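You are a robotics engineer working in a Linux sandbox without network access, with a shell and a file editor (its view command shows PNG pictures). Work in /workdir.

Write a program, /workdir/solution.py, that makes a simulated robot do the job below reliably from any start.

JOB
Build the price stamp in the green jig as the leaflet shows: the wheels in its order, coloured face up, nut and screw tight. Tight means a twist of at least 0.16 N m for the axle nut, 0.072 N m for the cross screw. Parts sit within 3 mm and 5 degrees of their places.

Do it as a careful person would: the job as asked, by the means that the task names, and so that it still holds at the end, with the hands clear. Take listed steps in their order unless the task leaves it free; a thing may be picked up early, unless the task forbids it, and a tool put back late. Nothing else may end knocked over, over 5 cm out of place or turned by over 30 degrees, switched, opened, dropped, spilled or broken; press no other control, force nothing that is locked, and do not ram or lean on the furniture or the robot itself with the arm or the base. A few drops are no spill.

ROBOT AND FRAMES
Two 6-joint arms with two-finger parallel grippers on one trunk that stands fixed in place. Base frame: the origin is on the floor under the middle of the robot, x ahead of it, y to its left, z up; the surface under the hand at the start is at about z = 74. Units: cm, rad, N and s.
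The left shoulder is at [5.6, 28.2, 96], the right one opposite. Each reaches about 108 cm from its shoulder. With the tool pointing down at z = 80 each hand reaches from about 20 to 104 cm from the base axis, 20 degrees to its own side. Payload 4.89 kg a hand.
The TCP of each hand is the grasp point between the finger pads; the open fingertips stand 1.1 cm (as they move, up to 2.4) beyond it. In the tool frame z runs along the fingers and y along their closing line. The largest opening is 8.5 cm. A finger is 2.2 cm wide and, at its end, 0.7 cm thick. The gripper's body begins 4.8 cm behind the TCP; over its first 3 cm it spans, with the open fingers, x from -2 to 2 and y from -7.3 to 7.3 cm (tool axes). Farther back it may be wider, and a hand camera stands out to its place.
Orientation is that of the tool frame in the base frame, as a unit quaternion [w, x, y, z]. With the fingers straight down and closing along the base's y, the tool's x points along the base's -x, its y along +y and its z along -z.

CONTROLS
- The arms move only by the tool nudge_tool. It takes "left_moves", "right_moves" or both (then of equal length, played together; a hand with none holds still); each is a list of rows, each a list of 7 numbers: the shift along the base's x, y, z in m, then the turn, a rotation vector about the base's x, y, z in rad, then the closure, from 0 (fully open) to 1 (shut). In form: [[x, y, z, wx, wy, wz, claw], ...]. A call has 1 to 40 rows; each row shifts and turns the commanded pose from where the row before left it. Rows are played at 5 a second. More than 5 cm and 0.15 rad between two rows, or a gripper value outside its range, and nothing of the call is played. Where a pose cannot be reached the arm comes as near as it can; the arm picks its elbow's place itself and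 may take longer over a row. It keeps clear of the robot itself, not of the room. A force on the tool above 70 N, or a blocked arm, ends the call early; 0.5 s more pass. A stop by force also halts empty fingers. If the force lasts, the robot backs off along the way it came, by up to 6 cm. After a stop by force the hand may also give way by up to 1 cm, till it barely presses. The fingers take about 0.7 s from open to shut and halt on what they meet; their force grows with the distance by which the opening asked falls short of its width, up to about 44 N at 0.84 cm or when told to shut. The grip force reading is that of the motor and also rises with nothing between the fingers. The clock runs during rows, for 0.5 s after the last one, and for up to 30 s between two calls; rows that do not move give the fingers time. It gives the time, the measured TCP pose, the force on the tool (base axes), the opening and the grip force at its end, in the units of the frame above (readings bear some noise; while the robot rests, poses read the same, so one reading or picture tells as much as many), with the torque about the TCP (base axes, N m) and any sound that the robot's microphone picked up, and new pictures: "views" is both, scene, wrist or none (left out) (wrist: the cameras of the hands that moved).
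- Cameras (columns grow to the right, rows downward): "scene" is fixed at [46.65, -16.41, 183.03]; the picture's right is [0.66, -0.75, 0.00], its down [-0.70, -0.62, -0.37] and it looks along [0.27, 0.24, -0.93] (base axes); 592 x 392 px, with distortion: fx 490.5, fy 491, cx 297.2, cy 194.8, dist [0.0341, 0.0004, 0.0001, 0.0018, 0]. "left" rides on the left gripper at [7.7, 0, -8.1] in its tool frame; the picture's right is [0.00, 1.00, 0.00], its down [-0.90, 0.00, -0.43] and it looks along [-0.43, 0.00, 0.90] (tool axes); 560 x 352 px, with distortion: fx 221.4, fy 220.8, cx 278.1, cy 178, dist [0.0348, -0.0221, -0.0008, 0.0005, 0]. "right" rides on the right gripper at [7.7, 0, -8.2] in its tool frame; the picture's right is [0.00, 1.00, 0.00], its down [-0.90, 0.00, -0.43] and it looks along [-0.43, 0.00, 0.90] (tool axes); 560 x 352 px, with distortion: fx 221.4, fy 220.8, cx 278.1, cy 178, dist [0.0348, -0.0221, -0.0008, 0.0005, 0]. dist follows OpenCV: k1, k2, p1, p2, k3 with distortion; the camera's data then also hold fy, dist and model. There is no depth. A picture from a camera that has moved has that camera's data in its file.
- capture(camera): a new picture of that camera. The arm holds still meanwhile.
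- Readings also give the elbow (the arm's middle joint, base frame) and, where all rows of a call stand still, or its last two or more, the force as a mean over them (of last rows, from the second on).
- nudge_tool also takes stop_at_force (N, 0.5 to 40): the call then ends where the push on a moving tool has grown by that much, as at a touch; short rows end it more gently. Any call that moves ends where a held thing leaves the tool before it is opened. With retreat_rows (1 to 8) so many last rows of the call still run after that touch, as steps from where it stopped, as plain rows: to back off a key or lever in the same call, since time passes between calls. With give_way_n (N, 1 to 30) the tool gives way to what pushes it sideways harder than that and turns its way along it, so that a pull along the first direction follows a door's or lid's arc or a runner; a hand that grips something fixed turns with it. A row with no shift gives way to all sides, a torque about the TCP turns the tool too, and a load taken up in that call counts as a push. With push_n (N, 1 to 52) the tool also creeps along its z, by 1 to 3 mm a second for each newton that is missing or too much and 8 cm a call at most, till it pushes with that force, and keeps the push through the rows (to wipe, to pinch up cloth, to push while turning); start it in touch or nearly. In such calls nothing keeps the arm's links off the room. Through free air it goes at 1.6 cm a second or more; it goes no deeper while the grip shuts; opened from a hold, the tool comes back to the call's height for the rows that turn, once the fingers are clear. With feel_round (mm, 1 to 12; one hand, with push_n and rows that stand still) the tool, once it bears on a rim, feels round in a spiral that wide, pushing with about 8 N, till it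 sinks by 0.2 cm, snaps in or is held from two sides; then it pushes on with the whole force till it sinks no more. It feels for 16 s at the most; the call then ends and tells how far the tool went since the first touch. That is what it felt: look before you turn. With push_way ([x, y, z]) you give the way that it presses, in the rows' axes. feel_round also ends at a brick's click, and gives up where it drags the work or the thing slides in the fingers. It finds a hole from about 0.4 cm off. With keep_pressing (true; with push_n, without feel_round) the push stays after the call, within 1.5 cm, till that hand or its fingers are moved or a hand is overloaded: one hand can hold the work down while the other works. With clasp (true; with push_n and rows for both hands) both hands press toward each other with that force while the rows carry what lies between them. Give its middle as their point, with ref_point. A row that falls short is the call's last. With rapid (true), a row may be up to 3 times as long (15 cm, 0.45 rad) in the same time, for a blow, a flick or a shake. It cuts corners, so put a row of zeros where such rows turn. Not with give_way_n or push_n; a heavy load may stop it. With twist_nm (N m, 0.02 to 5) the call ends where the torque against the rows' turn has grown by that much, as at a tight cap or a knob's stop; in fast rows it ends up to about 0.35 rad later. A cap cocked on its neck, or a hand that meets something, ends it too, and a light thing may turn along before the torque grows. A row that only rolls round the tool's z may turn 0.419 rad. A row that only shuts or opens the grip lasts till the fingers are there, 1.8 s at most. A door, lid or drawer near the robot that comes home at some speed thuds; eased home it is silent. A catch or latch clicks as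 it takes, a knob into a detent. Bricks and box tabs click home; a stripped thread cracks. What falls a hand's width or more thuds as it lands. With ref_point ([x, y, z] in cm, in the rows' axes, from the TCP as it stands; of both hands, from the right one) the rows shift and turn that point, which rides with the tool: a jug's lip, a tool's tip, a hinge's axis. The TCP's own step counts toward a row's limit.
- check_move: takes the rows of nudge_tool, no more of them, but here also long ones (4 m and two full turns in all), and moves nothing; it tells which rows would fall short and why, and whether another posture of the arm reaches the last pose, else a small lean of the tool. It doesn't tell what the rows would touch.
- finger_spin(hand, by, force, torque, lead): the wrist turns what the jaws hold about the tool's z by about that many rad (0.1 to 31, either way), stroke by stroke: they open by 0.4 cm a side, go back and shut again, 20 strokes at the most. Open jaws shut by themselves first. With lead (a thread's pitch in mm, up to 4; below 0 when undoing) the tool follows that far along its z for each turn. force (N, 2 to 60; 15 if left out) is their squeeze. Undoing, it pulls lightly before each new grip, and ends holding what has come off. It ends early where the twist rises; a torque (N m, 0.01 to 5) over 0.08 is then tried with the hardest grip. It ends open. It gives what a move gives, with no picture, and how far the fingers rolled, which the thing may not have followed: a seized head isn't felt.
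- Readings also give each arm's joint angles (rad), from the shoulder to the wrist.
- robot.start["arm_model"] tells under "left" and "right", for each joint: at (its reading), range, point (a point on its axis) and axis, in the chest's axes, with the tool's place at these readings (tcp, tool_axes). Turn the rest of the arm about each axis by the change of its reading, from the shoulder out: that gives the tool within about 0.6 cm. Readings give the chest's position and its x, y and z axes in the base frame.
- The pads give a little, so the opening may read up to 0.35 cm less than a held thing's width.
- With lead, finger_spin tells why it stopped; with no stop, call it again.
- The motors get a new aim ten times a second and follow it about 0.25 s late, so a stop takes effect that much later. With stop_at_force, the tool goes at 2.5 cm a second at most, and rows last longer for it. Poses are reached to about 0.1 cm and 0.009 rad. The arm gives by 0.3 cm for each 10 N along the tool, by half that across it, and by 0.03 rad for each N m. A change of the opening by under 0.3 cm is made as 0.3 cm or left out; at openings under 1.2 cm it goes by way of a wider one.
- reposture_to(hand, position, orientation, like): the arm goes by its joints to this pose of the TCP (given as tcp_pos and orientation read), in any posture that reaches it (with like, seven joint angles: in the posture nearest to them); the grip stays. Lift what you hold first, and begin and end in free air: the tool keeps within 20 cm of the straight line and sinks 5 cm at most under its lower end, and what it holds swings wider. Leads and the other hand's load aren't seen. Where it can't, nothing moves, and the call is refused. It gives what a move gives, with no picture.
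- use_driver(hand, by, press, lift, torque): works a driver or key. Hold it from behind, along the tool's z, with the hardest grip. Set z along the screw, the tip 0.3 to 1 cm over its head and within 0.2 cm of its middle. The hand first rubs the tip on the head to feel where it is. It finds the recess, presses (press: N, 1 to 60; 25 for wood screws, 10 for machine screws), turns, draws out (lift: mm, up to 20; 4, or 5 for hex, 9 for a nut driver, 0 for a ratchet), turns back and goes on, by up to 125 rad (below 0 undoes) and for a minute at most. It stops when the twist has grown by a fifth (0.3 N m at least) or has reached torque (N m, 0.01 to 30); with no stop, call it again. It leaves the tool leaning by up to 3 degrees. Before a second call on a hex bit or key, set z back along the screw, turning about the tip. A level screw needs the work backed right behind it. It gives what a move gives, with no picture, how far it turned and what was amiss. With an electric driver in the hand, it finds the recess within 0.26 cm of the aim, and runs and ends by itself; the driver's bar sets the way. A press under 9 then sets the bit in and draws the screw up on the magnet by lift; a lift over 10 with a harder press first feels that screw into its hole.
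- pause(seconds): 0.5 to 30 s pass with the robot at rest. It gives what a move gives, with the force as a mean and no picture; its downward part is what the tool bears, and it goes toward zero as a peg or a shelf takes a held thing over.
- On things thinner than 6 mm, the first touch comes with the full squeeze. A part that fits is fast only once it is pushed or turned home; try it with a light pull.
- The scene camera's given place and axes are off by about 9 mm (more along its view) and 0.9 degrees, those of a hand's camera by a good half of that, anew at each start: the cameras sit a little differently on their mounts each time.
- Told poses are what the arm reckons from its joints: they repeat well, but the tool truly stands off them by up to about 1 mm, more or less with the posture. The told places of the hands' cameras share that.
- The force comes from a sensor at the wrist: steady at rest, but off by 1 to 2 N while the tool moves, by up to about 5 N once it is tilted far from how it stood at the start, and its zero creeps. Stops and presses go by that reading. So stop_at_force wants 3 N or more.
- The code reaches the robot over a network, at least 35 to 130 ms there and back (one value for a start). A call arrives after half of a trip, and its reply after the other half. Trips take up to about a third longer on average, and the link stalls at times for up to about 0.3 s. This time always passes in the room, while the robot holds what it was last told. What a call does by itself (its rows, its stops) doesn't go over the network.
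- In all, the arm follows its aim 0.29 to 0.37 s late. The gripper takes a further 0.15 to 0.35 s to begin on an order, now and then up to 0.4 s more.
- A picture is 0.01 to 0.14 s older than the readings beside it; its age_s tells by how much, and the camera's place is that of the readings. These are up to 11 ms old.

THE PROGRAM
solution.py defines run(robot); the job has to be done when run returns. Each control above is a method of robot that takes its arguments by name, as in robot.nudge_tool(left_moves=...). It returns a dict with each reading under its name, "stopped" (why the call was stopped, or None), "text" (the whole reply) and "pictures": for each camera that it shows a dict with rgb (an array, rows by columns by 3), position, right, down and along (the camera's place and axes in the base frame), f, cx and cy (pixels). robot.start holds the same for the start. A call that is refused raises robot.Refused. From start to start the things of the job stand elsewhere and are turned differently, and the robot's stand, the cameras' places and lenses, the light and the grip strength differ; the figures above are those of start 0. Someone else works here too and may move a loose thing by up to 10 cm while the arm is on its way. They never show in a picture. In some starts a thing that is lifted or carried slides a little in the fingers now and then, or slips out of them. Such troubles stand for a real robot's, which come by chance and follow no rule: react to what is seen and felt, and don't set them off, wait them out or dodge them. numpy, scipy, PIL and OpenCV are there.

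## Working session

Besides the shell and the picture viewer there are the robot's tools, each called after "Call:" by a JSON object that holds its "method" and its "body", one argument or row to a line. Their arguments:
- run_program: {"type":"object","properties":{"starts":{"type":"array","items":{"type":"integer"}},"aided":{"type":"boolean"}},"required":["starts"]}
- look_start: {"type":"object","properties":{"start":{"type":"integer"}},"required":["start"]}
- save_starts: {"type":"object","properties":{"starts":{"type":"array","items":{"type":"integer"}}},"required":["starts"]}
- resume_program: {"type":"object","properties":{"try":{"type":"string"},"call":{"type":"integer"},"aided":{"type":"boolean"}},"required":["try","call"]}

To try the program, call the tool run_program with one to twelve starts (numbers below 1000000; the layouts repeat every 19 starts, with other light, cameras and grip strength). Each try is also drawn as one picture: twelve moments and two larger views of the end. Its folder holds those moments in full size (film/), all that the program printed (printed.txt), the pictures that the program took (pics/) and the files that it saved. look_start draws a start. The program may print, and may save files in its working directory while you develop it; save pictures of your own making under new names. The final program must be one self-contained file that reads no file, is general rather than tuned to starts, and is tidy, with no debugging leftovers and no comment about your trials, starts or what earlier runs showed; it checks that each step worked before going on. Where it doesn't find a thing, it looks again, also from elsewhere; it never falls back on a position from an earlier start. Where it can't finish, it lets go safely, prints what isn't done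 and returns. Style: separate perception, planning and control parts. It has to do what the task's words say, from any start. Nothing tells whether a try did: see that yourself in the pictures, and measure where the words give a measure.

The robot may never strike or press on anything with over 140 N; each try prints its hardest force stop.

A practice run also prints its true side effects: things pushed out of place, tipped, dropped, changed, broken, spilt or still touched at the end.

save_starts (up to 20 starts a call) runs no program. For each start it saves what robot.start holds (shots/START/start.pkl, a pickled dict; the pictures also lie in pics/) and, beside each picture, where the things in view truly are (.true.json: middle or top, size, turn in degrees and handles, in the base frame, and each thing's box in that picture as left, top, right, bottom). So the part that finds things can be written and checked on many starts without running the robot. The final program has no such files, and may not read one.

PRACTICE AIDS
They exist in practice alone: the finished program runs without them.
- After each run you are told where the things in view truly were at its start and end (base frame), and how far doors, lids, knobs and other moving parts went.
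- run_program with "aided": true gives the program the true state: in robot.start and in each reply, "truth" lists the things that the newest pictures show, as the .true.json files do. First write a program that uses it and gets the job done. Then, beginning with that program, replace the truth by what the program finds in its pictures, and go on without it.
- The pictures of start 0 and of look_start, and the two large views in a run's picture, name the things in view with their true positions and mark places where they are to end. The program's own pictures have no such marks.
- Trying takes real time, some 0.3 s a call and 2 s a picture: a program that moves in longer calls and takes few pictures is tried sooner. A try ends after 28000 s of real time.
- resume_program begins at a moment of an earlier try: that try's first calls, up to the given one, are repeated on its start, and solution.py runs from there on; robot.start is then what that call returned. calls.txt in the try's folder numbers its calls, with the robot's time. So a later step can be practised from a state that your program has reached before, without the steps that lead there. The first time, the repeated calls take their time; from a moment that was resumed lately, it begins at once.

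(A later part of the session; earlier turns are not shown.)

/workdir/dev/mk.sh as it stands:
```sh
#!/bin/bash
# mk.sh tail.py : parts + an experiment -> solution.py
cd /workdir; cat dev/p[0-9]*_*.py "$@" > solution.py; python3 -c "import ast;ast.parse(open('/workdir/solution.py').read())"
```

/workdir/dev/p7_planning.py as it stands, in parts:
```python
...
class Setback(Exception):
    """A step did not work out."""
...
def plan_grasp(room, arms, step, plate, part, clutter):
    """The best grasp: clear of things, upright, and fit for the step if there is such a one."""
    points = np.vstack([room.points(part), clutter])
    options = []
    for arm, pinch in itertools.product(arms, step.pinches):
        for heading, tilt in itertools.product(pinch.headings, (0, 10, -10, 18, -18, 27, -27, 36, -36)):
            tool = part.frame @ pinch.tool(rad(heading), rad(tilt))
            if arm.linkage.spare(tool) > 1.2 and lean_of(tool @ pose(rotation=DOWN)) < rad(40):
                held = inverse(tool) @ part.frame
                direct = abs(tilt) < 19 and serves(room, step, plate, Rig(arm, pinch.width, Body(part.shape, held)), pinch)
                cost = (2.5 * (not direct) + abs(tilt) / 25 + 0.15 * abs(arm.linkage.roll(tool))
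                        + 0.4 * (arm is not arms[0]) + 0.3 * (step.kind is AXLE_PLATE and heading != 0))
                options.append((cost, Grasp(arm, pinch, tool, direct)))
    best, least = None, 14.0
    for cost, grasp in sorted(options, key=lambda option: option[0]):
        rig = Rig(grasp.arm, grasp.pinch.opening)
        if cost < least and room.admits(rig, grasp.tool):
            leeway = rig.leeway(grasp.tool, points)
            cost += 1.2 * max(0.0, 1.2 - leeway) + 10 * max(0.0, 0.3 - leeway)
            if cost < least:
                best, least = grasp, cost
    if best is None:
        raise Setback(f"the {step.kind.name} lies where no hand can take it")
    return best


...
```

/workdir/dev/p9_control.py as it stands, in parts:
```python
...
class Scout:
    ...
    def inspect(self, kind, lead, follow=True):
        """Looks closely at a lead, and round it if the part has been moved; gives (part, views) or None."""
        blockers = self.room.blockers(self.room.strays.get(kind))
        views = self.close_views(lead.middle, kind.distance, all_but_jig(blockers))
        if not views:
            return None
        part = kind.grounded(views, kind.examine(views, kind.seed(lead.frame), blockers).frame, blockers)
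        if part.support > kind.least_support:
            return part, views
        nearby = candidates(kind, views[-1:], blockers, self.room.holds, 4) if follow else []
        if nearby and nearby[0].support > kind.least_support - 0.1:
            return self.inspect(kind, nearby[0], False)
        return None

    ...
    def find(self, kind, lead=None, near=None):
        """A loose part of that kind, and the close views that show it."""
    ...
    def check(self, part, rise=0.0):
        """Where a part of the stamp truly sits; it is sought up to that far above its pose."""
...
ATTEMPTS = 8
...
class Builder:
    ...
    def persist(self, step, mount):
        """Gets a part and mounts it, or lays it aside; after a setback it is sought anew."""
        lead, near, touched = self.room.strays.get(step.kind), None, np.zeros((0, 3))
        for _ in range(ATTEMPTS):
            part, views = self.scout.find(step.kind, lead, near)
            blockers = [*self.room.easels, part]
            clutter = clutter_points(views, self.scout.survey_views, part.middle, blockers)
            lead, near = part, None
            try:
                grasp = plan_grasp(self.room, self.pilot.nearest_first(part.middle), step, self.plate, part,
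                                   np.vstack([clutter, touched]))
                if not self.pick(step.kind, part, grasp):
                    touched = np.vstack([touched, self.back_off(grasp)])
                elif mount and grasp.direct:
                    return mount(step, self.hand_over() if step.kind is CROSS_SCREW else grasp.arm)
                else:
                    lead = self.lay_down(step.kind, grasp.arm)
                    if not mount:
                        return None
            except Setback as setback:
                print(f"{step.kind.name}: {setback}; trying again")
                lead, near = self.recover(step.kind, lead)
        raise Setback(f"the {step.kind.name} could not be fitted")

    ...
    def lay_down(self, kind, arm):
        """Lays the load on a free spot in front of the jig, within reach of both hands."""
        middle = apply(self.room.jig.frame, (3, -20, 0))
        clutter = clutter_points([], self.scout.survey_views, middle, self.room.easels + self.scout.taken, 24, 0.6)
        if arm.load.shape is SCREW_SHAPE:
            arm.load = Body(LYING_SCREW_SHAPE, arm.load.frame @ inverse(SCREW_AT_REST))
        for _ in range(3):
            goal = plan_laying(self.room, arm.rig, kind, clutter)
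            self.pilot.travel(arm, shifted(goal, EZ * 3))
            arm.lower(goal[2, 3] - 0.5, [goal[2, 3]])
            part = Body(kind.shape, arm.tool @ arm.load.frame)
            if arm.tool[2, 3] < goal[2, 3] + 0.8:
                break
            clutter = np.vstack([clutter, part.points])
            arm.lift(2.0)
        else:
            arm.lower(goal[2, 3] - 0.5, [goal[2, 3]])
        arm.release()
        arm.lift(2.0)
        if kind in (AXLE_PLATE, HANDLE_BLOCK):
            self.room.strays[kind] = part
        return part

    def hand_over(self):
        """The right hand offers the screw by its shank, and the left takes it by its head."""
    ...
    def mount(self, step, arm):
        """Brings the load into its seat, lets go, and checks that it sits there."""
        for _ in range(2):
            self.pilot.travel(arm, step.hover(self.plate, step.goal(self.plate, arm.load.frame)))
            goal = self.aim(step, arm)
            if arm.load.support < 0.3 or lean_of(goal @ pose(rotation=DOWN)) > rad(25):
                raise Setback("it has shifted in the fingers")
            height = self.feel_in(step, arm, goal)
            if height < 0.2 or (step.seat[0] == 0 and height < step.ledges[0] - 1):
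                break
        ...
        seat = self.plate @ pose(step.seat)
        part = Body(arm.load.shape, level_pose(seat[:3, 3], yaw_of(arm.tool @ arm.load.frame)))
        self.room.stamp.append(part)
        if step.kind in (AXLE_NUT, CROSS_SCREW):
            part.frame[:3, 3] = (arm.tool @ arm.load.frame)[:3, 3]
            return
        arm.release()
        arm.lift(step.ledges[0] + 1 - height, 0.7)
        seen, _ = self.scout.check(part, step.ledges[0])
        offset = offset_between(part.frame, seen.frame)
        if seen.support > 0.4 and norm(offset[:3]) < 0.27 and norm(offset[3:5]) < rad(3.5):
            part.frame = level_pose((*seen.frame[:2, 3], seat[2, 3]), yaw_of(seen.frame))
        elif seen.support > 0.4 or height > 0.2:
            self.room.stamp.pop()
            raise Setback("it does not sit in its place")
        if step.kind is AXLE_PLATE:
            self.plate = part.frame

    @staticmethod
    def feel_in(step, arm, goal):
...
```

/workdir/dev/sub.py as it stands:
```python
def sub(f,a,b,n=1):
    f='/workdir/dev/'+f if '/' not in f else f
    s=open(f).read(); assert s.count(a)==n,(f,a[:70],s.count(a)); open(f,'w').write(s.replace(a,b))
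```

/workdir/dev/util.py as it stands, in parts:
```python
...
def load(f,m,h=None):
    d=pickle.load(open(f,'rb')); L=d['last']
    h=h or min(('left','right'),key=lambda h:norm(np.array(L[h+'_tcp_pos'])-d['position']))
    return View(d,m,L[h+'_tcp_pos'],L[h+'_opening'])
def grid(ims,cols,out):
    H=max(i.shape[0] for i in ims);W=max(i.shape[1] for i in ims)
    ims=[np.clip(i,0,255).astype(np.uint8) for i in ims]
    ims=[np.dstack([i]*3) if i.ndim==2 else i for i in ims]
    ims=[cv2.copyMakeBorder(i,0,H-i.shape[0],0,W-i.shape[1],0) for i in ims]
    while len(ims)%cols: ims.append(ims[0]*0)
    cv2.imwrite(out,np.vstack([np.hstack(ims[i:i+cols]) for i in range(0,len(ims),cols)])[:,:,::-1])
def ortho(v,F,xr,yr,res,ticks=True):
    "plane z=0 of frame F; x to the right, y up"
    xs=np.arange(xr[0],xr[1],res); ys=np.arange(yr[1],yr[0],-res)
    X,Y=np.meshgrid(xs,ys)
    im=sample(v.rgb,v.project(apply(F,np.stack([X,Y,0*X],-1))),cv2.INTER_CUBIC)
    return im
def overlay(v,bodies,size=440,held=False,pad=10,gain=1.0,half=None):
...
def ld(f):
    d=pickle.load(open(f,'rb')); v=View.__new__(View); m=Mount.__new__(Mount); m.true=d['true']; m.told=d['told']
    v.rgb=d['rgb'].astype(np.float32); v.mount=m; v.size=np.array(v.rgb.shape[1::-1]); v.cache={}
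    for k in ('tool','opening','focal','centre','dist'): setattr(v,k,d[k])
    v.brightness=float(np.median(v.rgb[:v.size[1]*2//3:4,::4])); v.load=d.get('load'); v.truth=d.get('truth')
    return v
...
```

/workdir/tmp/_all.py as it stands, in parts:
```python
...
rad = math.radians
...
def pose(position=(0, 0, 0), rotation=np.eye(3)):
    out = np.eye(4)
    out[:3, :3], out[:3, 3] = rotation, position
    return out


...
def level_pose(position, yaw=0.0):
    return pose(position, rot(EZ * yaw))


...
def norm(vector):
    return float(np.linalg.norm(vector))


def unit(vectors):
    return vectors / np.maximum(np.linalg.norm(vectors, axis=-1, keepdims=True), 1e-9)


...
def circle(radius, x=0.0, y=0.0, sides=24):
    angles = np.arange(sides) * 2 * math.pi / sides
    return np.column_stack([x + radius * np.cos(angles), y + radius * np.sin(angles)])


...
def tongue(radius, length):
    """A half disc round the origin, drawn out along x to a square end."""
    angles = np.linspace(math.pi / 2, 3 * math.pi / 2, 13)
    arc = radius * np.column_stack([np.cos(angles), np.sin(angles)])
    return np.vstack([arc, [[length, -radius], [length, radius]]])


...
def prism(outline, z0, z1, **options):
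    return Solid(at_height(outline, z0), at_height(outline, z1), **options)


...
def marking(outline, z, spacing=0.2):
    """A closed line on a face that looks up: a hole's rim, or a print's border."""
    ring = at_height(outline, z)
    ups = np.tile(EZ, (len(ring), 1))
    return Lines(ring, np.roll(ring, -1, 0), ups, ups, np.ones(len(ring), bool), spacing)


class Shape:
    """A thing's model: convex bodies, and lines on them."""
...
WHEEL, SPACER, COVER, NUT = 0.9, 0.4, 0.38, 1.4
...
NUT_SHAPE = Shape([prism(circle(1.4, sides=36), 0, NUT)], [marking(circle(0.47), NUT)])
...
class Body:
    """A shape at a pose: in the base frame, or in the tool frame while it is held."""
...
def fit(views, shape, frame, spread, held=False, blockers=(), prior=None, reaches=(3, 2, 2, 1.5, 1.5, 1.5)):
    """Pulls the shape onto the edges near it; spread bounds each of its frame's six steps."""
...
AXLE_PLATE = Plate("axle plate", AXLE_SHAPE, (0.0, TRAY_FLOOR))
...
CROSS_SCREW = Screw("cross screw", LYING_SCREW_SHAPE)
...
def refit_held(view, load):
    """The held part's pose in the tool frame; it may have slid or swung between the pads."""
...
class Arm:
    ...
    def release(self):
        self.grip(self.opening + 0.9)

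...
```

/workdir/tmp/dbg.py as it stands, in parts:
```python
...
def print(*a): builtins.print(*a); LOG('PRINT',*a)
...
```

```bash
cd /workdir && export OMP_NUM_THREADS=1 OPENBLAS_NUM_THREADS=1 && python3 - <<'E'
exec(open('/workdir/dev/sub.py').read())
sub('/workdir/dev/p7_planning.py','''0.3 * (step.kind is AXLE_PLATE and heading != 0))''','''(step.kind is AXLE_PLATE) * abs(math.cos(rad(heading))))''')
P='/workdir/dev/p9_control.py'
sub(P,'''        for _ in range(ATTEMPTS):
            part, views = self.scout.find(step.kind, lead, near)
''','''        misplaced = None
        for _ in range(ATTEMPTS):
            part, views = misplaced or self.scout.find(step.kind, lead, near)
''')
sub(P,'''            lead, near = part, None
''','''            lead, near, misplaced = part, None, None
''')
sub(P,'''                    return mount(step, self.hand_over() if step.kind is CROSS_SCREW else grasp.arm)
''','''                    misplaced = mount(step, self.hand_over() if step.kind is CROSS_SCREW else grasp.arm)
                    if not misplaced:
                        return
''')
sub(P,'''                        return None
            except''','''                        return
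            except''')
sub(P,'''"""Brings the load into its seat, lets go, and checks that it sits there."""''','''"""Brings the load into its seat and lets go. If it then sits wrong, gives (part, views)."""''')
sub(P,'''            return
        arm.release()''','''            return None
        arm.release()''')
sub(P,'''        seen, _ = self.scout.check(part, step.ledges[0])
''','''        seen, views = self.scout.check(part, step.ledges[0])
''')
sub(P,'''            self.room.stamp.pop()
            raise Setback("it does not sit in its place")
        if step.kind is AXLE_PLATE:
            self.plate = part.frame
''','''            self.room.stamp.pop()
            return seen, views
        if step.kind is AXLE_PLATE:
            self.plate = part.frame
        return None
''')
sub(P,'''norm(offset[:3]) < 0.27 and norm(offset[3:5]) < rad(3.5):''','''norm(offset[:3]) < 0.27 and norm(offset[3:5]) < rad(1.3 if step.kind is AXLE_PLATE else 3.5):''')
E
dev/mk.sh tmp/dbg.py
```

```text
(no output)
```

Call:
{"method": "run_program", "body": {
  "starts": [0],
  "aided": true
}}

```text
start 0: the program ran to its end; ended at 1976 s after 937 calls; force stops 0; side effects: none; picture: runs/019_start0/film.png
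truly, at the start (base frame, cm): axle plate middle [66.3, 1.4, 78.2], turned 71.0 degrees; handle block middle [78.2, -40.8, 76.5], turned 143.0 degrees; cover plate middle [72.3, -16.0, 75.5], turned -90.0 degrees; type wheel middle [54.4, 20.3, 74.4], turned -22.0 degrees; spacer middle [86.4, 39.2, 75.5], turned -90.0 degrees; type wheel middle [86.4, 13.9, 74.4], turned -33.0 degrees; spacer middle [86.4, 33.4, 75.5], turned -90.0 degrees; type wheel middle [64.8, 10.4, 74.4], turned -62.0 degrees; spacer middle [86.4, 27.6, 75.5], turned -90.0 degrees; type wheel middle [75.6, 25.6, 74.9], turned 166.0 degrees; spacer middle [86.4, 21.8, 75.5], turned -90.0 degrees; type wheel middle [77.1, 38.5, 74.9], turned -127.0 degrees; axle nut middle [98.8, -22.4, 74.7], turned 62.0 degrees; cross screw middle [78.6, -8.4, 74.3], turned -65.0 degrees; stubby screwdriver middle [72.3, -27.5, 76.1], turned -90.0 degrees; frame tray middle [78.8, -22.5, 75.1], turned -90.0 degrees
truly, at the end (base frame, cm): axle plate middle [79.8, 6.2, 79.2], turned -91.0 degrees; handle block middle [79.9, 1.0, 78.5], turned -88.0 degrees; cover plate middle [79.9, 6.2, 81.8], turned -88.0 degrees; type wheel middle [79.8, 8.4, 75.8], turned -130.0 degrees; type wheel middle [79.8, 8.5, 77.1], turned 173.0 degrees; type wheel middle [79.9, 8.4, 78.4], turned -132.0 degrees; type wheel middle [79.9, 8.4, 81.0], turned 53.0 degrees; type wheel middle [79.8, 8.4, 79.7], turned 125.0 degrees; axle nut middle [65.3, 9.4, 74.7], turned -173.0 degrees; cross screw middle [78.6, -8.4, 74.3], turned -65.0 degrees; stubby screwdriver middle [72.3, -27.5, 76.1], turned -90.0 degrees
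axle plate: it would not go in; trying again
Stopped: the thread did not draw tight. Not done: axle nut, cross screw, squaring the handle.
```

```bash
cd /workdir; cut -c1-230 runs/019*/log.txt | sed -n 4,110p
```

```text
   115 #70  leads axle plate 12 [([66.0, 1.0], 0.95), ([72.0, -16.0], 0.54), ([66.0, 2.0], 0.49), ([72.0, -16.0], 0.46)] 9s
   130 #74  seen axle plate [65.55 -0.79 74.  ] y70.8 l0.0 s0.91 [72, 74] | true axle plate [66.3, 1.4, 78.2] y71.0 l0
   130 #74  leads handle block 12 [([78.0, -41.0], 0.85), ([72.0, -21.0], 0.35), ([77.0, -40.0], 0.26), ([72.0, -26.0], 0.04)] 10s
   148 #78  seen handle block [ 81.33 -43.16  74.42] y142.7 l17.5 s0.88 [76, 78] | true handle block [78.2, -40.8, 76.5] y143.0 l18
   148 #78 STEP axle plate 
   155 #82  seen axle plate [65.55 -0.8  74.  ] y70.8 l0.0 s0.88 [80, 82] | true axle plate [66.3, 1.4, 78.2] y71.0 l0
   155 #82  grasp left [65.55 -0.8  82.22] h-19 t0 w 0.8 direct leeway 4.89 124 0.3s
   171 #91   again [ 0.01  0.05 -0.  ] s0.94
   176 #92     lower free [65.56 -0.89 82.25] over last 0.03 op 3.0
   176 #92   at [65.56 -0.89 82.25] h-19 t0
   178 #93   took left 0.8 gf 43.5
   190 #97   held 97 [-0.02 -0.04 -0.  ] [-0.14  0.12  0.08] s0.94
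   190 #97   goal [79.76  8.49 83.21] h180 t0 seat [79.75  8.48 74.97] y-90.1 l0.0
   197 #102     lower touch [79.78  8.47 83.51] over last 0.30 op 0.8
   205 #108     lower touch [79.91  8.44 83.52] over last 0.31 op 0.8
   212 #114     lower touch [79.7   8.5  83.52] over last 0.31 op 0.8
   216 #117     lower touch [79.81  8.56 83.53] over last 0.32 op 0.8
   220 #120     lower touch [79.72  8.39 83.53] over last 0.32 op 0.8
   227 #126     lower touch [79.67  8.56 83.54] over last 0.33 op 0.8
   231 #129     lower touch [79.88  8.35 83.52] over last 0.31 op 0.8
   239 #135     lower touch [79.96  8.6  83.53] over last 0.32 op 0.8
   246 #141     lower touch [79.69  8.32 83.52] over last 0.31 op 0.8
   253 #147     lower touch [79.8   8.62 83.51] over last 0.30 op 0.8
   261 #153     lower touch [79.76  8.22 83.52] over last 0.31 op 0.8
   268 #159     lower touch [79.68  8.56 83.5 ] over last 0.29 op 0.8
   276 #165     lower touch [79.93  8.36 83.52] over last 0.31 op 0.8
   283 #171     lower touch [80.03  8.55 83.52] over last 0.31 op 0.8
   291 #177     lower touch [79.51  8.47 83.53] over last 0.32 op 0.8
   298 #183     lower touch [79.89  8.71 83.52] over last 0.31 op 0.8
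   302 #186     lower touch [79.69  8.28 83.48] over last 0.27 op 0.8
   309 #192     lower touch [79.64  8.62 83.5 ] over last 0.29 op 0.8
   314 #195     lower touch [79.93  8.28 83.43] over last 0.22 op 0.8
   321 #199   held 199 [-0.06  0.01 -0.  ] [-0.11 -0.47  0.5 ] s0.90
   321 #199   goal [79.81  8.47 83.21] h-180 t0 seat [79.81  8.46 74.97] y-90.1 l0.0
   328 #204     lower touch [79.88  8.45 83.51] over last 0.30 op 0.8
   332 #207     lower touch [79.98  8.44 83.51] over last 0.30 op 0.8
   340 #213     lower touch [79.79  8.32 83.52] over last 0.31 op 0.8
   347 #219     lower touch [79.96  8.57 83.51] over last 0.30 op 0.8
   353 #224     lower touch [79.82  8.33 83.51] over last 0.30 op 0.8
   358 #228     lower touch [79.81  8.52 83.49] over last 0.28 op 0.8
   366 #234     lower touch [79.95  8.36 83.53] over last 0.32 op 0.8
   372 #239     lower touch [80.07  8.54 83.5 ] over last 0.29 op 0.8
   380 #245     lower touch [79.77  8.4  83.5 ] over last 0.29 op 0.8
   384 #248     lower touch [79.85  8.68 83.52] over last 0.31 op 0.8
   391 #254     lower touch [79.83  8.26 83.5 ] over last 0.29 op 0.8
   399 #260     lower touch [79.75  8.57 83.51] over last 0.30 op 0.8
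   406 #266     lower touch [80.02  8.39 83.51] over last 0.30 op 0.8
   412 #271     lower touch [80.08  8.48 83.53] over last 0.32 op 0.8
   419 #276     lower touch [79.65  8.47 83.52] over last 0.31 op 0.8
   424 #280     lower touch [80.    8.63 83.53] over last 0.32 op 0.8
   431 #286     lower touch [79.85  8.25 83.51] over last 0.30 op 0.8
   438 #292     lower touch [79.81  8.63 83.5 ] over last 0.29 op 0.8
   446 #298     lower touch [80.08  8.24 83.53] over last 0.32 op 0.8
   448 #299 PRINT axle plate: it would not go in; trying again
   448 #299  lay at [62.79  0.57 82.23] h-150 t0 0.5s
   458 #302     lower touch [62.91  0.55 82.24] over last 0.01 op 0.8
   472 #310  seen axle plate [62.92  0.61 74.  ] y-61.7 l0.0 s0.90 [308, 310] | true axle plate [64.0, -1.4, 78.2] y-61.0 l0
   472 #310  grasp left [62.92  0.61 82.22] h28 t0 w 0.8 direct leeway 7.90 0 0.3s
   483 #318   again [-0.05 -0.01 -0.01] s0.88
   488 #319     lower free [62.91  0.53 82.16] over last -0.06 op 3.0
   488 #319   at [62.91  0.53 82.16] h28 t0
   490 #320   took left 0.8 gf 44.4
   498 #324   held 324 [ 0.02 -0.01 -0.  ] [-0.1  -0.05 -0.04] s0.88
   498 #324   goal [79.78  8.47 83.11] h-0 t0 seat [79.81  8.5  74.96] y-90.1 l0.0
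   503 #327     lower touch [79.77  8.45 83.41] over last 0.30 op 0.8
   510 #333     lower touch [79.89  8.42 83.45] over last 0.34 op 0.8
   518 #339     lower touch [79.6   8.42 83.45] over last 0.34 op 0.8
   525 #345     lower touch [79.88  8.56 83.45] over last 0.34 op 0.8
   533 #351     lower touch [79.73  8.41 83.46] over last 0.35 op 0.8
   537 #354     lower touch [79.71  8.51 83.44] over last 0.33 op 0.8
   544 #360     lower touch [79.9   8.32 83.43] over last 0.32 op 0.8
   552 #366     lower touch [79.94  8.56 83.46] over last 0.35 op 0.8
   559 #372     lower touch [79.6   8.4  83.44] over last 0.33 op 0.8
   566 #378     lower touch [79.76  8.67 83.46] over last 0.35 op 0.8
   574 #384     lower touch [79.83  8.28 83.45] over last 0.34 op 0.8
   578 #387     lower touch [79.54  8.58 83.46] over last 0.35 op 0.8
   585 #393     lower touch [79.93  8.27 83.46] over last 0.35 op 0.8
   592 #399     lower touch [79.99  8.43 83.47] over last 0.36 op 0.8
   600 #405     lower touch [79.57  8.47 83.46] over last 0.35 op 0.8
   607 #411     lower touch [79.87  8.67 83.46] over last 0.35 op 0.8
   614 #417     lower touch [79.72  8.22 83.46] over last 0.35 op 0.8
   618 #420     lower touch [79.65  8.64 83.44] over last 0.33 op 0.8
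   626 #426     lower touch [79.94  8.2  83.49] over last 0.38 op 0.8
   633 #430   held 430 [ 0.04  0.01 -0.  ] [-0.13  0.34  0.2 ] s0.81
   633 #430   goal [79.8  8.5 83.1] h-0 t0 seat [79.83  8.52 74.95] y-90.1 l0.0
   640 #434     lower touch [79.8   8.47 83.14] over last 0.04 op 0.8
   652 #442   check [79.81  8.5  75.01] y-90.1 l0.1 off [ 0.01 -0.    0.04] s0.87 [440, 442] | true axle plate [79.8, 6.2, 79.2] y-90.0 l0
   652 #442 STEP handle block 
   662 #447  seen handle block [ 81.32 -43.2   74.45] y142.5 l17.6 s0.88 [445, 447] | true handle block [78.2, -40.8, 76.5] y143.0 l18
   662 #447  grasp right [ 79.9  -42.09  80.14] h-38 t18 w 2.6 direct leeway 0.51 499 0.1s
   676 #456   again [ 0.01  0.04 -0.01] s0.84
   681 #457     lower free [ 79.92 -42.08  80.11] over last -0.03 op 4.52
   681 #457   at [ 79.92 -42.08  80.11] h-37 t18
   683 #458   took right 2.58 gf 44.0
   694 #462   held 462 [ 0.06  0.05 -0.01] [-0.09  0.87  0.05] s0.81
   694 #462   goal [79.82  4.17 81.28] h90 t1 seat [79.79  4.19 75.35] y-89.9 l0.0
   703 #467     lower touch [79.77  4.19 81.35] over last 0.07 op 2.58
   718 #475   check [79.77  4.23 75.39] y-90.0 l0.4 off [-0.04 -0.03  0.04] s0.84 [473, 475] | true handle block [79.8, 1.1, 78.5] y-90.0 l0
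   718 #475 STEP red wheel 
   718 #475  leads red wheel 12 [([54.0, 20.0], 0.9), ([72.0, -26.0], 0.12), ([73.0, -24.0], 0.07)] 4s
   732 #480  seen red wheel [54.35 20.36 74.  ] y49.8 l0.0 s0.93 [478, 480] | true type wheel [54.4, 20.3, 74.4] y-22.0 l0
   732 #480  grasp left [54.35 20.36 76.4 ] h20 t0 w 3.95 direct leeway 1.26 3 0.4s
   744 #488   again [ 0.    0.   -0.01] s0.93
   748 #489     lower free [54.38 20.36 76.43] over last 0.03 op 5.13
   748 #489   at [54.38 20.36 76.43] h20 t0
   750 #490   took left 4.03 gf 43.9
   757 #493   held 493 [0.   0.02 0.01] [-0.01  0.21 -0.27] s0.80
```

```bash
cd /workdir && cut -c1-200 runs/019*/log.txt | sed -n '111,400p' | grep -v "  at \[" | grep -v "lower free" | cut -c1-175
```

```text
   757 #493   goal [79.79  8.54 77.8 ] h-90 t0 seat [79.83  8.56 75.37] y-60.1 l0.0
   770 #498     lower touch [79.78  8.62 78.67] over last 0.87 op 4.03
   773 #501     lower touch [79.84  8.63 78.65] over last 0.85 op 4.03
   780 #507     lower touch [79.73  8.58 78.66] over last 0.86 op 4.03
   787 #513     lower touch [79.78  8.63 78.77] over last 0.97 op 4.03
   794 #519     lower touch [79.79  8.62 78.67] over last 0.87 op 4.03
   801 #525     lower touch [79.79  8.63 78.67] over last 0.87 op 4.03
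   807 #531     lower touch [79.81  8.62 78.67] over last 0.87 op 4.03
   822 #539   check [79.83  8.54 75.3 ] y-56.8 l1.1 off [-0.03  0.04 -0.07] s0.92 [537, 539] | true type wheel [79.8, 8.5, 75.8] y-129.0 l0
   822 #539 STEP spacer 
   822 #539  leads spacer 12 [([86.0, 33.0], 0.91), ([86.0, 39.0], 0.89), ([86.0, 28.0], 0.88), ([86.0, 22.0], 0.84)] 5s
   834 #543  seen spacer [86.37 33.39 75.3 ] y3.1 l0.0 s0.86 [541, 543] | true spacer [86.4, 33.4, 75.5] y-90.0 l0
   834 #543  grasp left [86.37 33.39 77.72] h3 t0 w 2.55 direct leeway 0.83 697 0.4s
   845 #549   again [ 0.02  0.05 -0.01] s0.91
   851 #551   took left 2.58 gf 43.5
   857 #554   held 554 [-0.05  0.    0.  ] [-0.06  0.43 -0.  ] s0.88
   857 #554   goal [79.81  8.61 78.7 ] h-90 t0 seat [79.84  8.52 76.27] y-90.2 l0.0
   867 #559     lower touch [79.82  8.71 83.99] over last 5.29 op 2.58
   873 #564     lower touch [79.87  8.68 84.01] over last 5.31 op 2.58
   878 #568     lower touch [79.81  8.7  84.02] over last 5.32 op 2.58
   886 #574     lower touch [79.76  8.73 84.03] over last 5.33 op 2.58
   897 #580     lower touch [79.87  8.59 78.73] over last 0.03 op 2.58
   912 #588   check [79.89  8.55 76.16] y-90.0 l1.4 off [-0.05  0.08 -0.11] s0.99 [586, 588] | true spacer [79.8, 8.5, 76.5] y176.0 l0
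   912 #588 STEP blue wheel 
   912 #588  leads blue wheel 12 [([86.0, 14.0], 0.87), ([65.0, 10.0], 0.85)] 3s
   922 #592  seen blue wheel [86.38 13.95 74.  ] y3.4 l0.0 s0.93 [590, 592] | true type wheel [86.4, 13.9, 74.4] y-33.0 l0
   922 #592  grasp left [86.38 13.95 76.4 ] h63 t0 w 3.95 direct leeway 0.40 1324 0.4s
   937 #601   again [ 0.01 -0.04 -0.02] s0.94
   943 #603   took left 4.07 gf 44.2
   951 #606   held 606 [ 0.02 -0.01  0.  ] [-0.07  0.01  0.94] s0.87
   951 #606   goal [79.84  8.56 79.07] h-90 t0 seat [79.85  8.57 76.69] y-151.2 l0.0
   962 #609     lower touch [79.81  8.58 79.07] over last 0.00 op 4.07
   977 #617   check [79.77  8.6  76.59] y-149.8 l0.6 off [-0.02 -0.1  -0.09] s0.92 [615, 617] | true type wheel [79.8, 8.5, 77.1] y174.0 l0
   977 #617 STEP spacer 
   977 #617  leads spacer 12 [([86.0, 39.0], 0.89), ([86.0, 28.0], 0.88), ([86.0, 22.0], 0.84), ([72.0, -14.0], 0.36)] 7s
   990 #621  seen spacer [86.38 39.21 75.3 ] y23.8 l0.0 s0.88 [619, 621] | true spacer [86.4, 39.2, 75.5] y-90.0 l0
   990 #621  grasp left [86.38 39.21 77.72] h-6 t0 w 2.55 direct leeway 0.83 564 0.4s
  1002 #627   again [ 0.    0.   -0.01] s0.94
  1007 #629   took left 2.55 gf 43.9
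  1013 #632   held 632 [-0.06  0.01  0.  ] [ 0.08  0.49 -0.  ] s0.92
  1013 #632   goal [79.82  8.67 79.98] h-90 t1 seat [79.84  8.55 77.58] y-60.1 l0.0
  1027 #637     lower touch [79.81  8.65 79.98] over last 0.00 op 2.55
  1041 #645   check [79.84  8.57 77.48] y-60.7 l0.8 off [-0.04  0.07 -0.1 ] s0.99 [643, 645] | true spacer [79.8, 8.5, 77.8] y-174.0 l0
  1041 #645 STEP blue wheel 
  1041 #645  leads blue wheel 12 [([65.0, 10.0], 0.85)] 4s
  1052 #649  seen blue wheel [64.81 10.39 74.  ] y10.4 l0.0 s0.95 [647, 649] | true type wheel [64.8, 10.4, 74.4] y-62.0 l0
  1052 #649  grasp left [64.81 10.39 76.4 ] h-20 t0 w 3.95 direct leeway 1.85 92 0.2s
  1067 #658   again [-0.   -0.   -0.02] s0.94
  1072 #660   took left 3.99 gf 43.5
  1078 #663   held 663 [-0.02 -0.04  0.  ] [-0.09  0.16 -0.54] s0.83
  1078 #663   goal [79.83  8.53 80.49] h-90 t0 seat [79.86  8.51 78.  ] y-59.7 l0.0
  1084 #665     lower touch [79.84  8.52 84.09] over last 3.60 op 3.99
  1092 #671     lower touch [79.92  8.58 84.11] over last 3.62 op 3.99
  1099 #677     lower touch [79.73  8.5  84.09] over last 3.60 op 3.99
  1110 #683     lower touch [79.87  8.59 80.48] over last -0.01 op 3.99
  1124 #691   check [79.88  8.54 77.9 ] y-58.9 l0.5 off [ 0.    0.08 -0.1 ] s0.88 [689, 691] | true type wheel [79.9, 8.5, 78.4] y-131.0 l0
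  1124 #691 STEP spacer 
  1124 #691  leads spacer 12 [([86.0, 28.0], 0.88), ([86.0, 22.0], 0.84), ([72.0, -14.0], 0.36), ([72.0, -15.0], 0.2)] 5s
  1135 #695  seen spacer [86.37 27.62 75.3 ] y19.5 l0.0 s0.85 [693, 695] | true spacer [86.4, 27.6, 75.5] y-90.0 l0
  1135 #695  grasp left [86.37 27.62 77.72] h4 t0 w 2.55 direct leeway 0.48 850 0.4s
  1151 #704   again [ 0.   -0.03 -0.01] s0.89
  1156 #706   took left 2.58 gf 43.7
  1162 #709   held 709 [-0.08  0.03  0.  ] [ 0.02  0.6  -0.  ] s0.86
  1162 #709   goal [79.84  8.56 81.4 ] h-90 t0 seat [79.86  8.49 78.9 ] y-74.7 l0.0
  1172 #714     lower touch [79.79  8.53 84.06] over last 2.66 op 2.58
  1179 #720     lower touch [79.87  8.52 84.1 ] over last 2.70 op 2.58
  1187 #726     lower touch [79.76  8.47 84.06] over last 2.66 op 2.58
  1194 #732     lower touch [79.84  8.62 84.1 ] over last 2.70 op 2.58
  1199 #736     lower touch [79.76  8.45 84.09] over last 2.69 op 2.58
  1206 #742     lower touch [79.74  8.58 84.09] over last 2.69 op 2.58
  1214 #748     lower touch [79.76  8.47 84.07] over last 2.67 op 2.58
  1227 #756   check [79.81  8.55 78.77] y-75.2 l0.2 off [-0.05  0.02 -0.13] s0.89 [754, 756] | true spacer [79.8, 8.5, 79.1] y175.0 l0
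  1227 #756 STEP yellow wheel 
  1227 #756  leads yellow wheel 12 [([77.0, 38.0], 0.94), ([76.0, 26.0], 0.86), ([99.0, -22.0], 0.47)] 4s
  1238 #760  seen yellow wheel [77.06 38.5  74.5 ] y16.4 l0.0 s0.95 [758, 760] | true type wheel [77.1, 38.5, 74.9] y-127.0 l0
  1238 #760  grasp left [77.06 38.5  76.9 ] h16 t0 w 3.95 direct leeway 0.54 322 0.3s
  1250 #767   again [ 0.03  0.05 -0.02] s0.99
  1256 #769   took left 3.91 gf 43.7
  1263 #772   held 772 [-0.04  0.04  0.01] [-0.09  0.45 -0.02] s0.80
  1263 #772   goal [79.76  8.56 81.7 ] h-90 t1 seat [79.79  8.52 79.32] y-89.6 l0.0
  1272 #774     lower touch [79.78  8.56 81.66] over last -0.04 op 3.91
  1286 #782   check [79.77  8.52 79.15] y-88.9 l0.4 off [-0.02 -0.04 -0.16] s0.91 [780, 782] | true type wheel [79.8, 8.5, 79.7] y126.0 l0
  1286 #782 STEP spacer 
  1286 #782  leads spacer 12 [([86.0, 22.0], 0.84), ([72.0, -14.0], 0.36), ([72.0, -15.0], 0.2), ([72.0, -18.0], 0.2)] 9s
  1302 #786  seen spacer [86.38 21.82 75.3 ] y42.8 l0.0 s0.87 [784, 786] | true spacer [86.4, 21.8, 75.5] y-90.0 l0
  1302 #786  grasp left [86.38 21.82 77.72] h-2 t0 w 2.55 direct leeway 0.58 848 0.6s
  1317 #795   again [-0.02  0.01 -0.01] s0.88
  1322 #797   took left 2.58 gf 43.8
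  1328 #800   held 800 [-0.06 -0.03  0.  ] [0.01 0.39 0.  ] s0.86
  1328 #800   goal [79.78  8.57 82.66] h-90 t0 seat [79.8   8.5  80.21] y-45.1 l0.0
  1340 #805     lower touch [79.78  8.56 82.59] over last -0.07 op 2.58
  1354 #813   check [79.73  8.49 80.16] y-45.1 l0.9 off [-0.06 -0.06 -0.05] s0.96 [811, 813] | true spacer [79.8, 8.5, 80.3] y-178.0 l0
  1354 #813 STEP yellow wheel 
  1354 #813  leads yellow wheel 12 [([76.0, 26.0], 0.86), ([99.0, -22.0], 0.47)] 5s
  1365 #817  seen yellow wheel [75.56 25.62 74.5 ] y22.4 l0.0 s0.95 [815, 817] | true type wheel [75.6, 25.6, 74.9] y166.0 l0
  1365 #817  grasp left [75.56 25.62 76.9 ] h22 t0 w 3.95 direct leeway 0.59 20 0.4s
  1376 #823   again [ 0.02  0.01 -0.02] s0.99
  1381 #825   took left 3.91 gf 43.4
  1388 #828   held 828 [-0.03  0.07  0.  ] [0.01 0.18 0.14] s0.81
  1388 #828   goal [79.77  8.53 83.07] h-90 t0 seat [79.8   8.5  80.63] y-90.0 l0.0
  1398 #833     lower touch [79.85  8.52 84.02] over last 0.95 op 3.91
  1403 #837     lower touch [79.91  8.53 84.03] over last 0.96 op 3.91
  1407 #840     lower touch [79.78  8.53 84.01] over last 0.94 op 3.91
  1430 #854   check [79.88  8.47 80.43] y-90.4 l0.3 off [ 0.03  0.07 -0.2 ] s0.90 [852, 854] | true type wheel [79.9, 8.4, 81.0] y54.0 l0
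  1430 #854 STEP cover plate 
  1430 #854  leads cover plate 12 [([72.0, -16.0], 0.96), ([72.0, -16.0], 0.67), ([69.0, -14.0], 0.46), ([86.0, -58.0], 0.42)] 14s
  1454 #859  seen cover plate [ 72.26 -13.7   75.3 ] y-90.0 l0.0 s0.84 [857, 859] | true cover plate [72.3, -16.0, 75.5] y-90.0 l0
  1454 #859  grasp right [ 72.26 -16.    77.68] h90 t0 w 3.0 direct leeway 0.48 743 0.1s
  1466 #865   again [ 0.   -0.01 -0.02] s0.95
  1471 #867   took right 3.0 gf 44.7
  1475 #870   held 870 [ 0.02  0.04 -0.01] [ 0.11 -0.42  0.22] s0.95
  1475 #870   goal [79.83  6.16 83.99] h90 t0 seat [79.78  8.46 81.57] y-89.6 l0.0
  1484 #874     lower touch [79.88  6.19 83.98] over last -0.01 op 3.0
  1500 #882   check [79.79  8.49 81.5 ] y-88.9 l1.4 off [ 0.01 -0.01 -0.07] s0.85 [880, 882] | true cover plate [79.9, 6.2, 81.8] y-89.0 l2
  1500 #882 STEP axle nut 
  1500 #882  leads axle nut 12 [([99.0, -22.0], 0.76), ([79.0, -58.0], 0.19), ([72.0, -58.0], 0.18), ([86.0, -61.0], 0.17)] 5s
  1512 #886  seen axle nut [ 98.76 -22.37  74.  ] y10.5 l0.0 s0.67 [884, 886] | true axle nut [98.8, -22.4, 74.7] y62.0 l0
  1512 #886  grasp right [ 98.69 -22.48  76.89] h55 t18 w 2.78 STAGE leeway 1.10 2 0.1s
  1525 #893   again [ 0.   -0.08 -0.02] s0.71
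  1530 #895   took right 2.77 gf 43.6
  1532 #896  lay at [64.67  2.6  76.98] h-15 t18 0.4s
  1546 #899     lower touch [64.65  2.59 76.97] over last -0.01 op 2.77
  1558 #907  seen axle nut [64.73  2.56 74.  ] y-52.9 l0.0 s0.68 [905, 907] | true axle nut [64.8, 2.6, 74.7] y-8.0 l0
  1558 #907  grasp left [64.73  2.56 76.66] h-23 t0 w 2.78 direct leeway 5.59 0 0.4s
  1578 #917   again [ 0.03  0.05 -0.02] s0.68
  1584 #919   took left 2.7 gf 43.2
  1588 #922   held 922 [-0.8   0.04  0.8 ] [-1.   -7.36 -0.35] s0.87
  1588 #922   goal [79.49  8.5  86.35] h-0 t8 seat [79.83  8.52 82.79] y-29.7 l0.0
  1598 #927     lower touch [79.48  8.48 86.28] over last -0.07 op 2.7
  1599 #928    TEXT heard: thud
  1632 #930    STOP finger_spin it turns too hard, or the strokes slip, at about 0.13 N m
  1632 #930    spin 3.351 4 [79.9, 8.43, 85.28] [-0.6, -0.7, -0.2] [0.08, -0.09, 0.02]
  1708 #931    spin 9.285 10 [79.89, 8.49, 85.16] [0.0, -1.4, -0.5] [0.18, -0.01, 0.02]
  1736 #932    STOP finger_spin it turns too hard, or the strokes slip, at about 0.14 N m
  1736 #932    spin 2.478 4 [79.93, 8.48, 85.06] [-0.4, -1.0, -0.2] [0.13, -0.06, 0.0]
  1813 #933    spin 9.285 10 [79.82, 8.56, 85.0] [-0.4, -0.7, -0.3] [0.08, -0.07, 0.01]
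  1867 #934    STOP finger_spin it turns too hard, or the strokes slip, at about 0.14 N m
  1867 #934    spin 5.62 7 [79.87, 8.51, 84.95] [-0.6, -1.0, 0.2] [0.13, -0.09, -0.01]
  1942 #935    spin 9.285 10 [79.88, 8.5, 84.87] [-0.2, -1.2, -0.1] [0.16, -0.04, 0.01]
  1972 #936    STOP finger_spin it turns too hard, or the strokes slip, at about 0.14 N m
  1972 #936    spin 2.461 4 [79.85, 8.52, 84.79] [-0.8, -0.7, -0.3] [0.09, -0.15, 0.01]
  1972 #936 PRINT Stopped: the thread did not draw tight. Not done: axle nut, cross screw, squaring the handle.
```

```bash
cd /workdir && export OMP_NUM_THREADS=1 OPENBLAS_NUM_THREADS=1 && cat > tmp/t31.py <<'E'
exec(open('/workdir/dev/util.py').read())
d=glob.glob('/workdir/runs/019*')[0]
v=ld(d+'/w0922.pkl'); L=Body(NUT_SHAPE,v.load)
r=refit_held(v,L); st=fit([v], L.shape, L.frame, (0.2, 0.2, 0.01, 0.01, 0.01, 0.03), held=True)
print(r.support,st.support,v.load[:3,3],r.frame[:3,3]); print([t for t in v.truth if 'nut' in t['name']])
v2=ld(d+'/w0917.pkl')
grid([overlay(v,[st],held=True,half=70),overlay(v,[r],held=True,half=70),overlay(v2,[Body(NUT_SHAPE,level_pose((64.73,2.56,74)))],half=70)],3,'tmp/a.png')
E
python3 tmp/t31.py; sed -n '917,930p' runs/019*/calls.txt | cut -c1-200
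```

```text
0.8537733554840088 0.7184308171272278 [-0.009  0.019  2.68 ] [-0.806  0.06   3.476]
[{'name': 'axle nut', 'centre': [82.9, 8.5, 84.8], 'size': [2.8, 2.8, 1.4], 'yaw': 15.0, 'tilt': 0, 'foot_top_z': [84.1, 85.5]}]
917 1578.3 s capture
918 1581.9 s nudge_tool
919 1583.6 s nudge_tool
920 1585.4 s nudge_tool
921 1588.2 s nudge_tool
922 1588.3 s capture
923 1590.2 s nudge_tool
924 1591.3 s nudge_tool
925 1592.5 s nudge_tool
926 1593.7 s nudge_tool
927 1597.5 s nudge_tool
928 1599.3 s nudge_tool
929 1600.7 s nudge_tool
930 1631.7 s finger_spin
```

View /workdir/tmp/a.png

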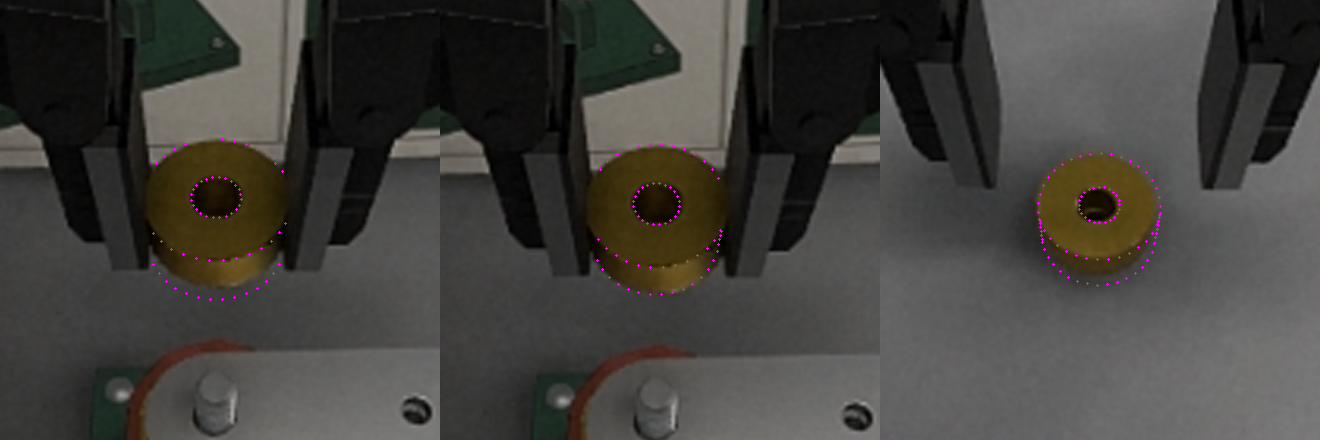

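```bash
cd /workdir && export OMP_NUM_THREADS=1 OPENBLAS_NUM_THREADS=1 && cat > tmp/t31.py <<'E'
exec(open('/workdir/dev/util.py').read())
d=glob.glob('/workdir/runs/019*')[0]
ims=[]
for n,p in ((884,(98.76,-22.37)),(886,(98.76,-22.37)),(893,(98.76,-22.37)),(905,(64.73,2.56)),(907,(64.73,2.56)),(917,(64.73,2.56))):
    v=ld(d+'/w%04d.pkl'%n); b=Body(NUT_SHAPE,level_pose((*p,74)))
    ims.append(overlay(v,[b],gain=1.6,pad=8))
    print(n, np.degrees(np.arccos(unit(v.eye-b.middle)[2])))
grid(ims,3,'tmp/a.png')
E
python3 tmp/t31.py; ls runs | tr '\n' ' '
```

```text
884 35.23954923108729
886 35.89093892590679
893 43.70224307539123
905 25.065877470047546
907 25.289644020827613
917 28.830844014402835
002_start0 003_start0 004_start0 005_start0 005_start19 006_start0 007_start0 008_start0 009_start0 010_start0 011_start0 012_start0 013_start0 014_start1 014_start10 014_start2 014_start3 014_start4 014_start5 014_start6 014_start7 014_start8 014_start9 015_start0 015_start11 015_start12 015_start13 015_start14 015_start15 015_start16 015_start17 015_start18 016_start0 017_start0 018_start0 019_start0 
```

View /workdir/tmp/a.png

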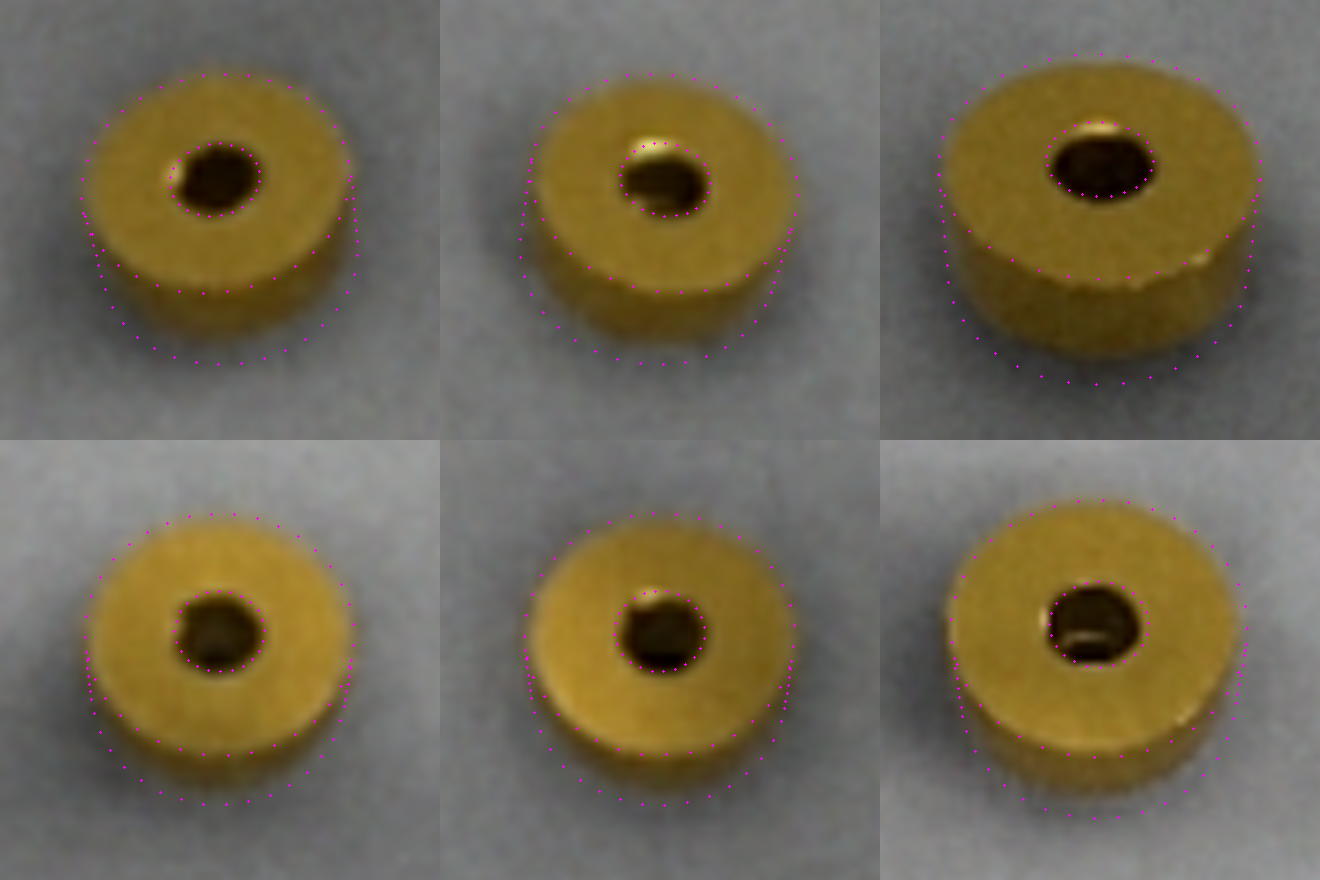

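```bash
cd /workdir && export OMP_NUM_THREADS=1 OPENBLAS_NUM_THREADS=1 && cat > tmp/t31.py <<'E'
exec(open('/workdir/dev/util.py').read())
d=glob.glob('/workdir/runs/019*')[0]
sets=[([ld(d+'/w%04d.pkl'%n) for n in ns],p) for ns,p in (((884,886,893),(98.76,-22.37)),((905,907,917),(64.73,2.56)))]
vh=ld(d+'/w0922.pkl')
res=[]
for z0,R,h in itertools.product((0.3,0.35,0.4,0.45,0.5),(1.36,1.38,1.4),(0.42,0.45,0.48)):
    S=Shape([prism(circle(R,sides=36),z0,NUT)],[marking(circle(h),NUT)])
    s=[fit(vs,S,level_pose((*p,74)),(0.3,0.3,0.0,0,0,0)).support for vs,p in sets]+[fit([vh],S,vh.load,(0.2,0.2,0.01,0.01,0.01,0.03),held=True).support]
    res.append((round(sum(s),2),z0,R,h,np.round(s,2)))
for r in sorted(res,key=lambda r:-r[0])[:8]: print(r)
# pocket
J=level_pose((79.81,8.51,74),rad(-90.1))
ims=[]
for n in (97,324,440,442):
    v=ld(d+'/w%04d.pkl'%n)
    im=ortho(v,J@pose((0,0,1.2)),(-3,8),(-3,3),1/60)*1.8
    if n<400:
        for p in tongue(1.595,6.2): cv2.circle(im,(int((p[0]+3)*60),int((3-p[1])*60)),2,(255,0,255),-1)
    ims.append(im)
grid(ims,2,'tmp/a.png')
E
python3 tmp/t31.py
```

```text
(2.65, 0.4, 1.36, 0.45, array([0.87, 0.86, 0.92]))
(2.65, 0.45, 1.36, 0.45, array([0.89, 0.85, 0.91]))
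(2.63, 0.3, 1.36, 0.45, array([0.83, 0.86, 0.94]))
(2.62, 0.35, 1.36, 0.45, array([0.86, 0.85, 0.91]))
(2.61, 0.4, 1.38, 0.45, array([0.83, 0.82, 0.95]))
(2.58, 0.45, 1.38, 0.45, array([0.84, 0.83, 0.91]))
(2.56, 0.35, 1.38, 0.45, array([0.81, 0.82, 0.94]))
(2.56, 0.5, 1.36, 0.45, array([0.87, 0.82, 0.87]))
```

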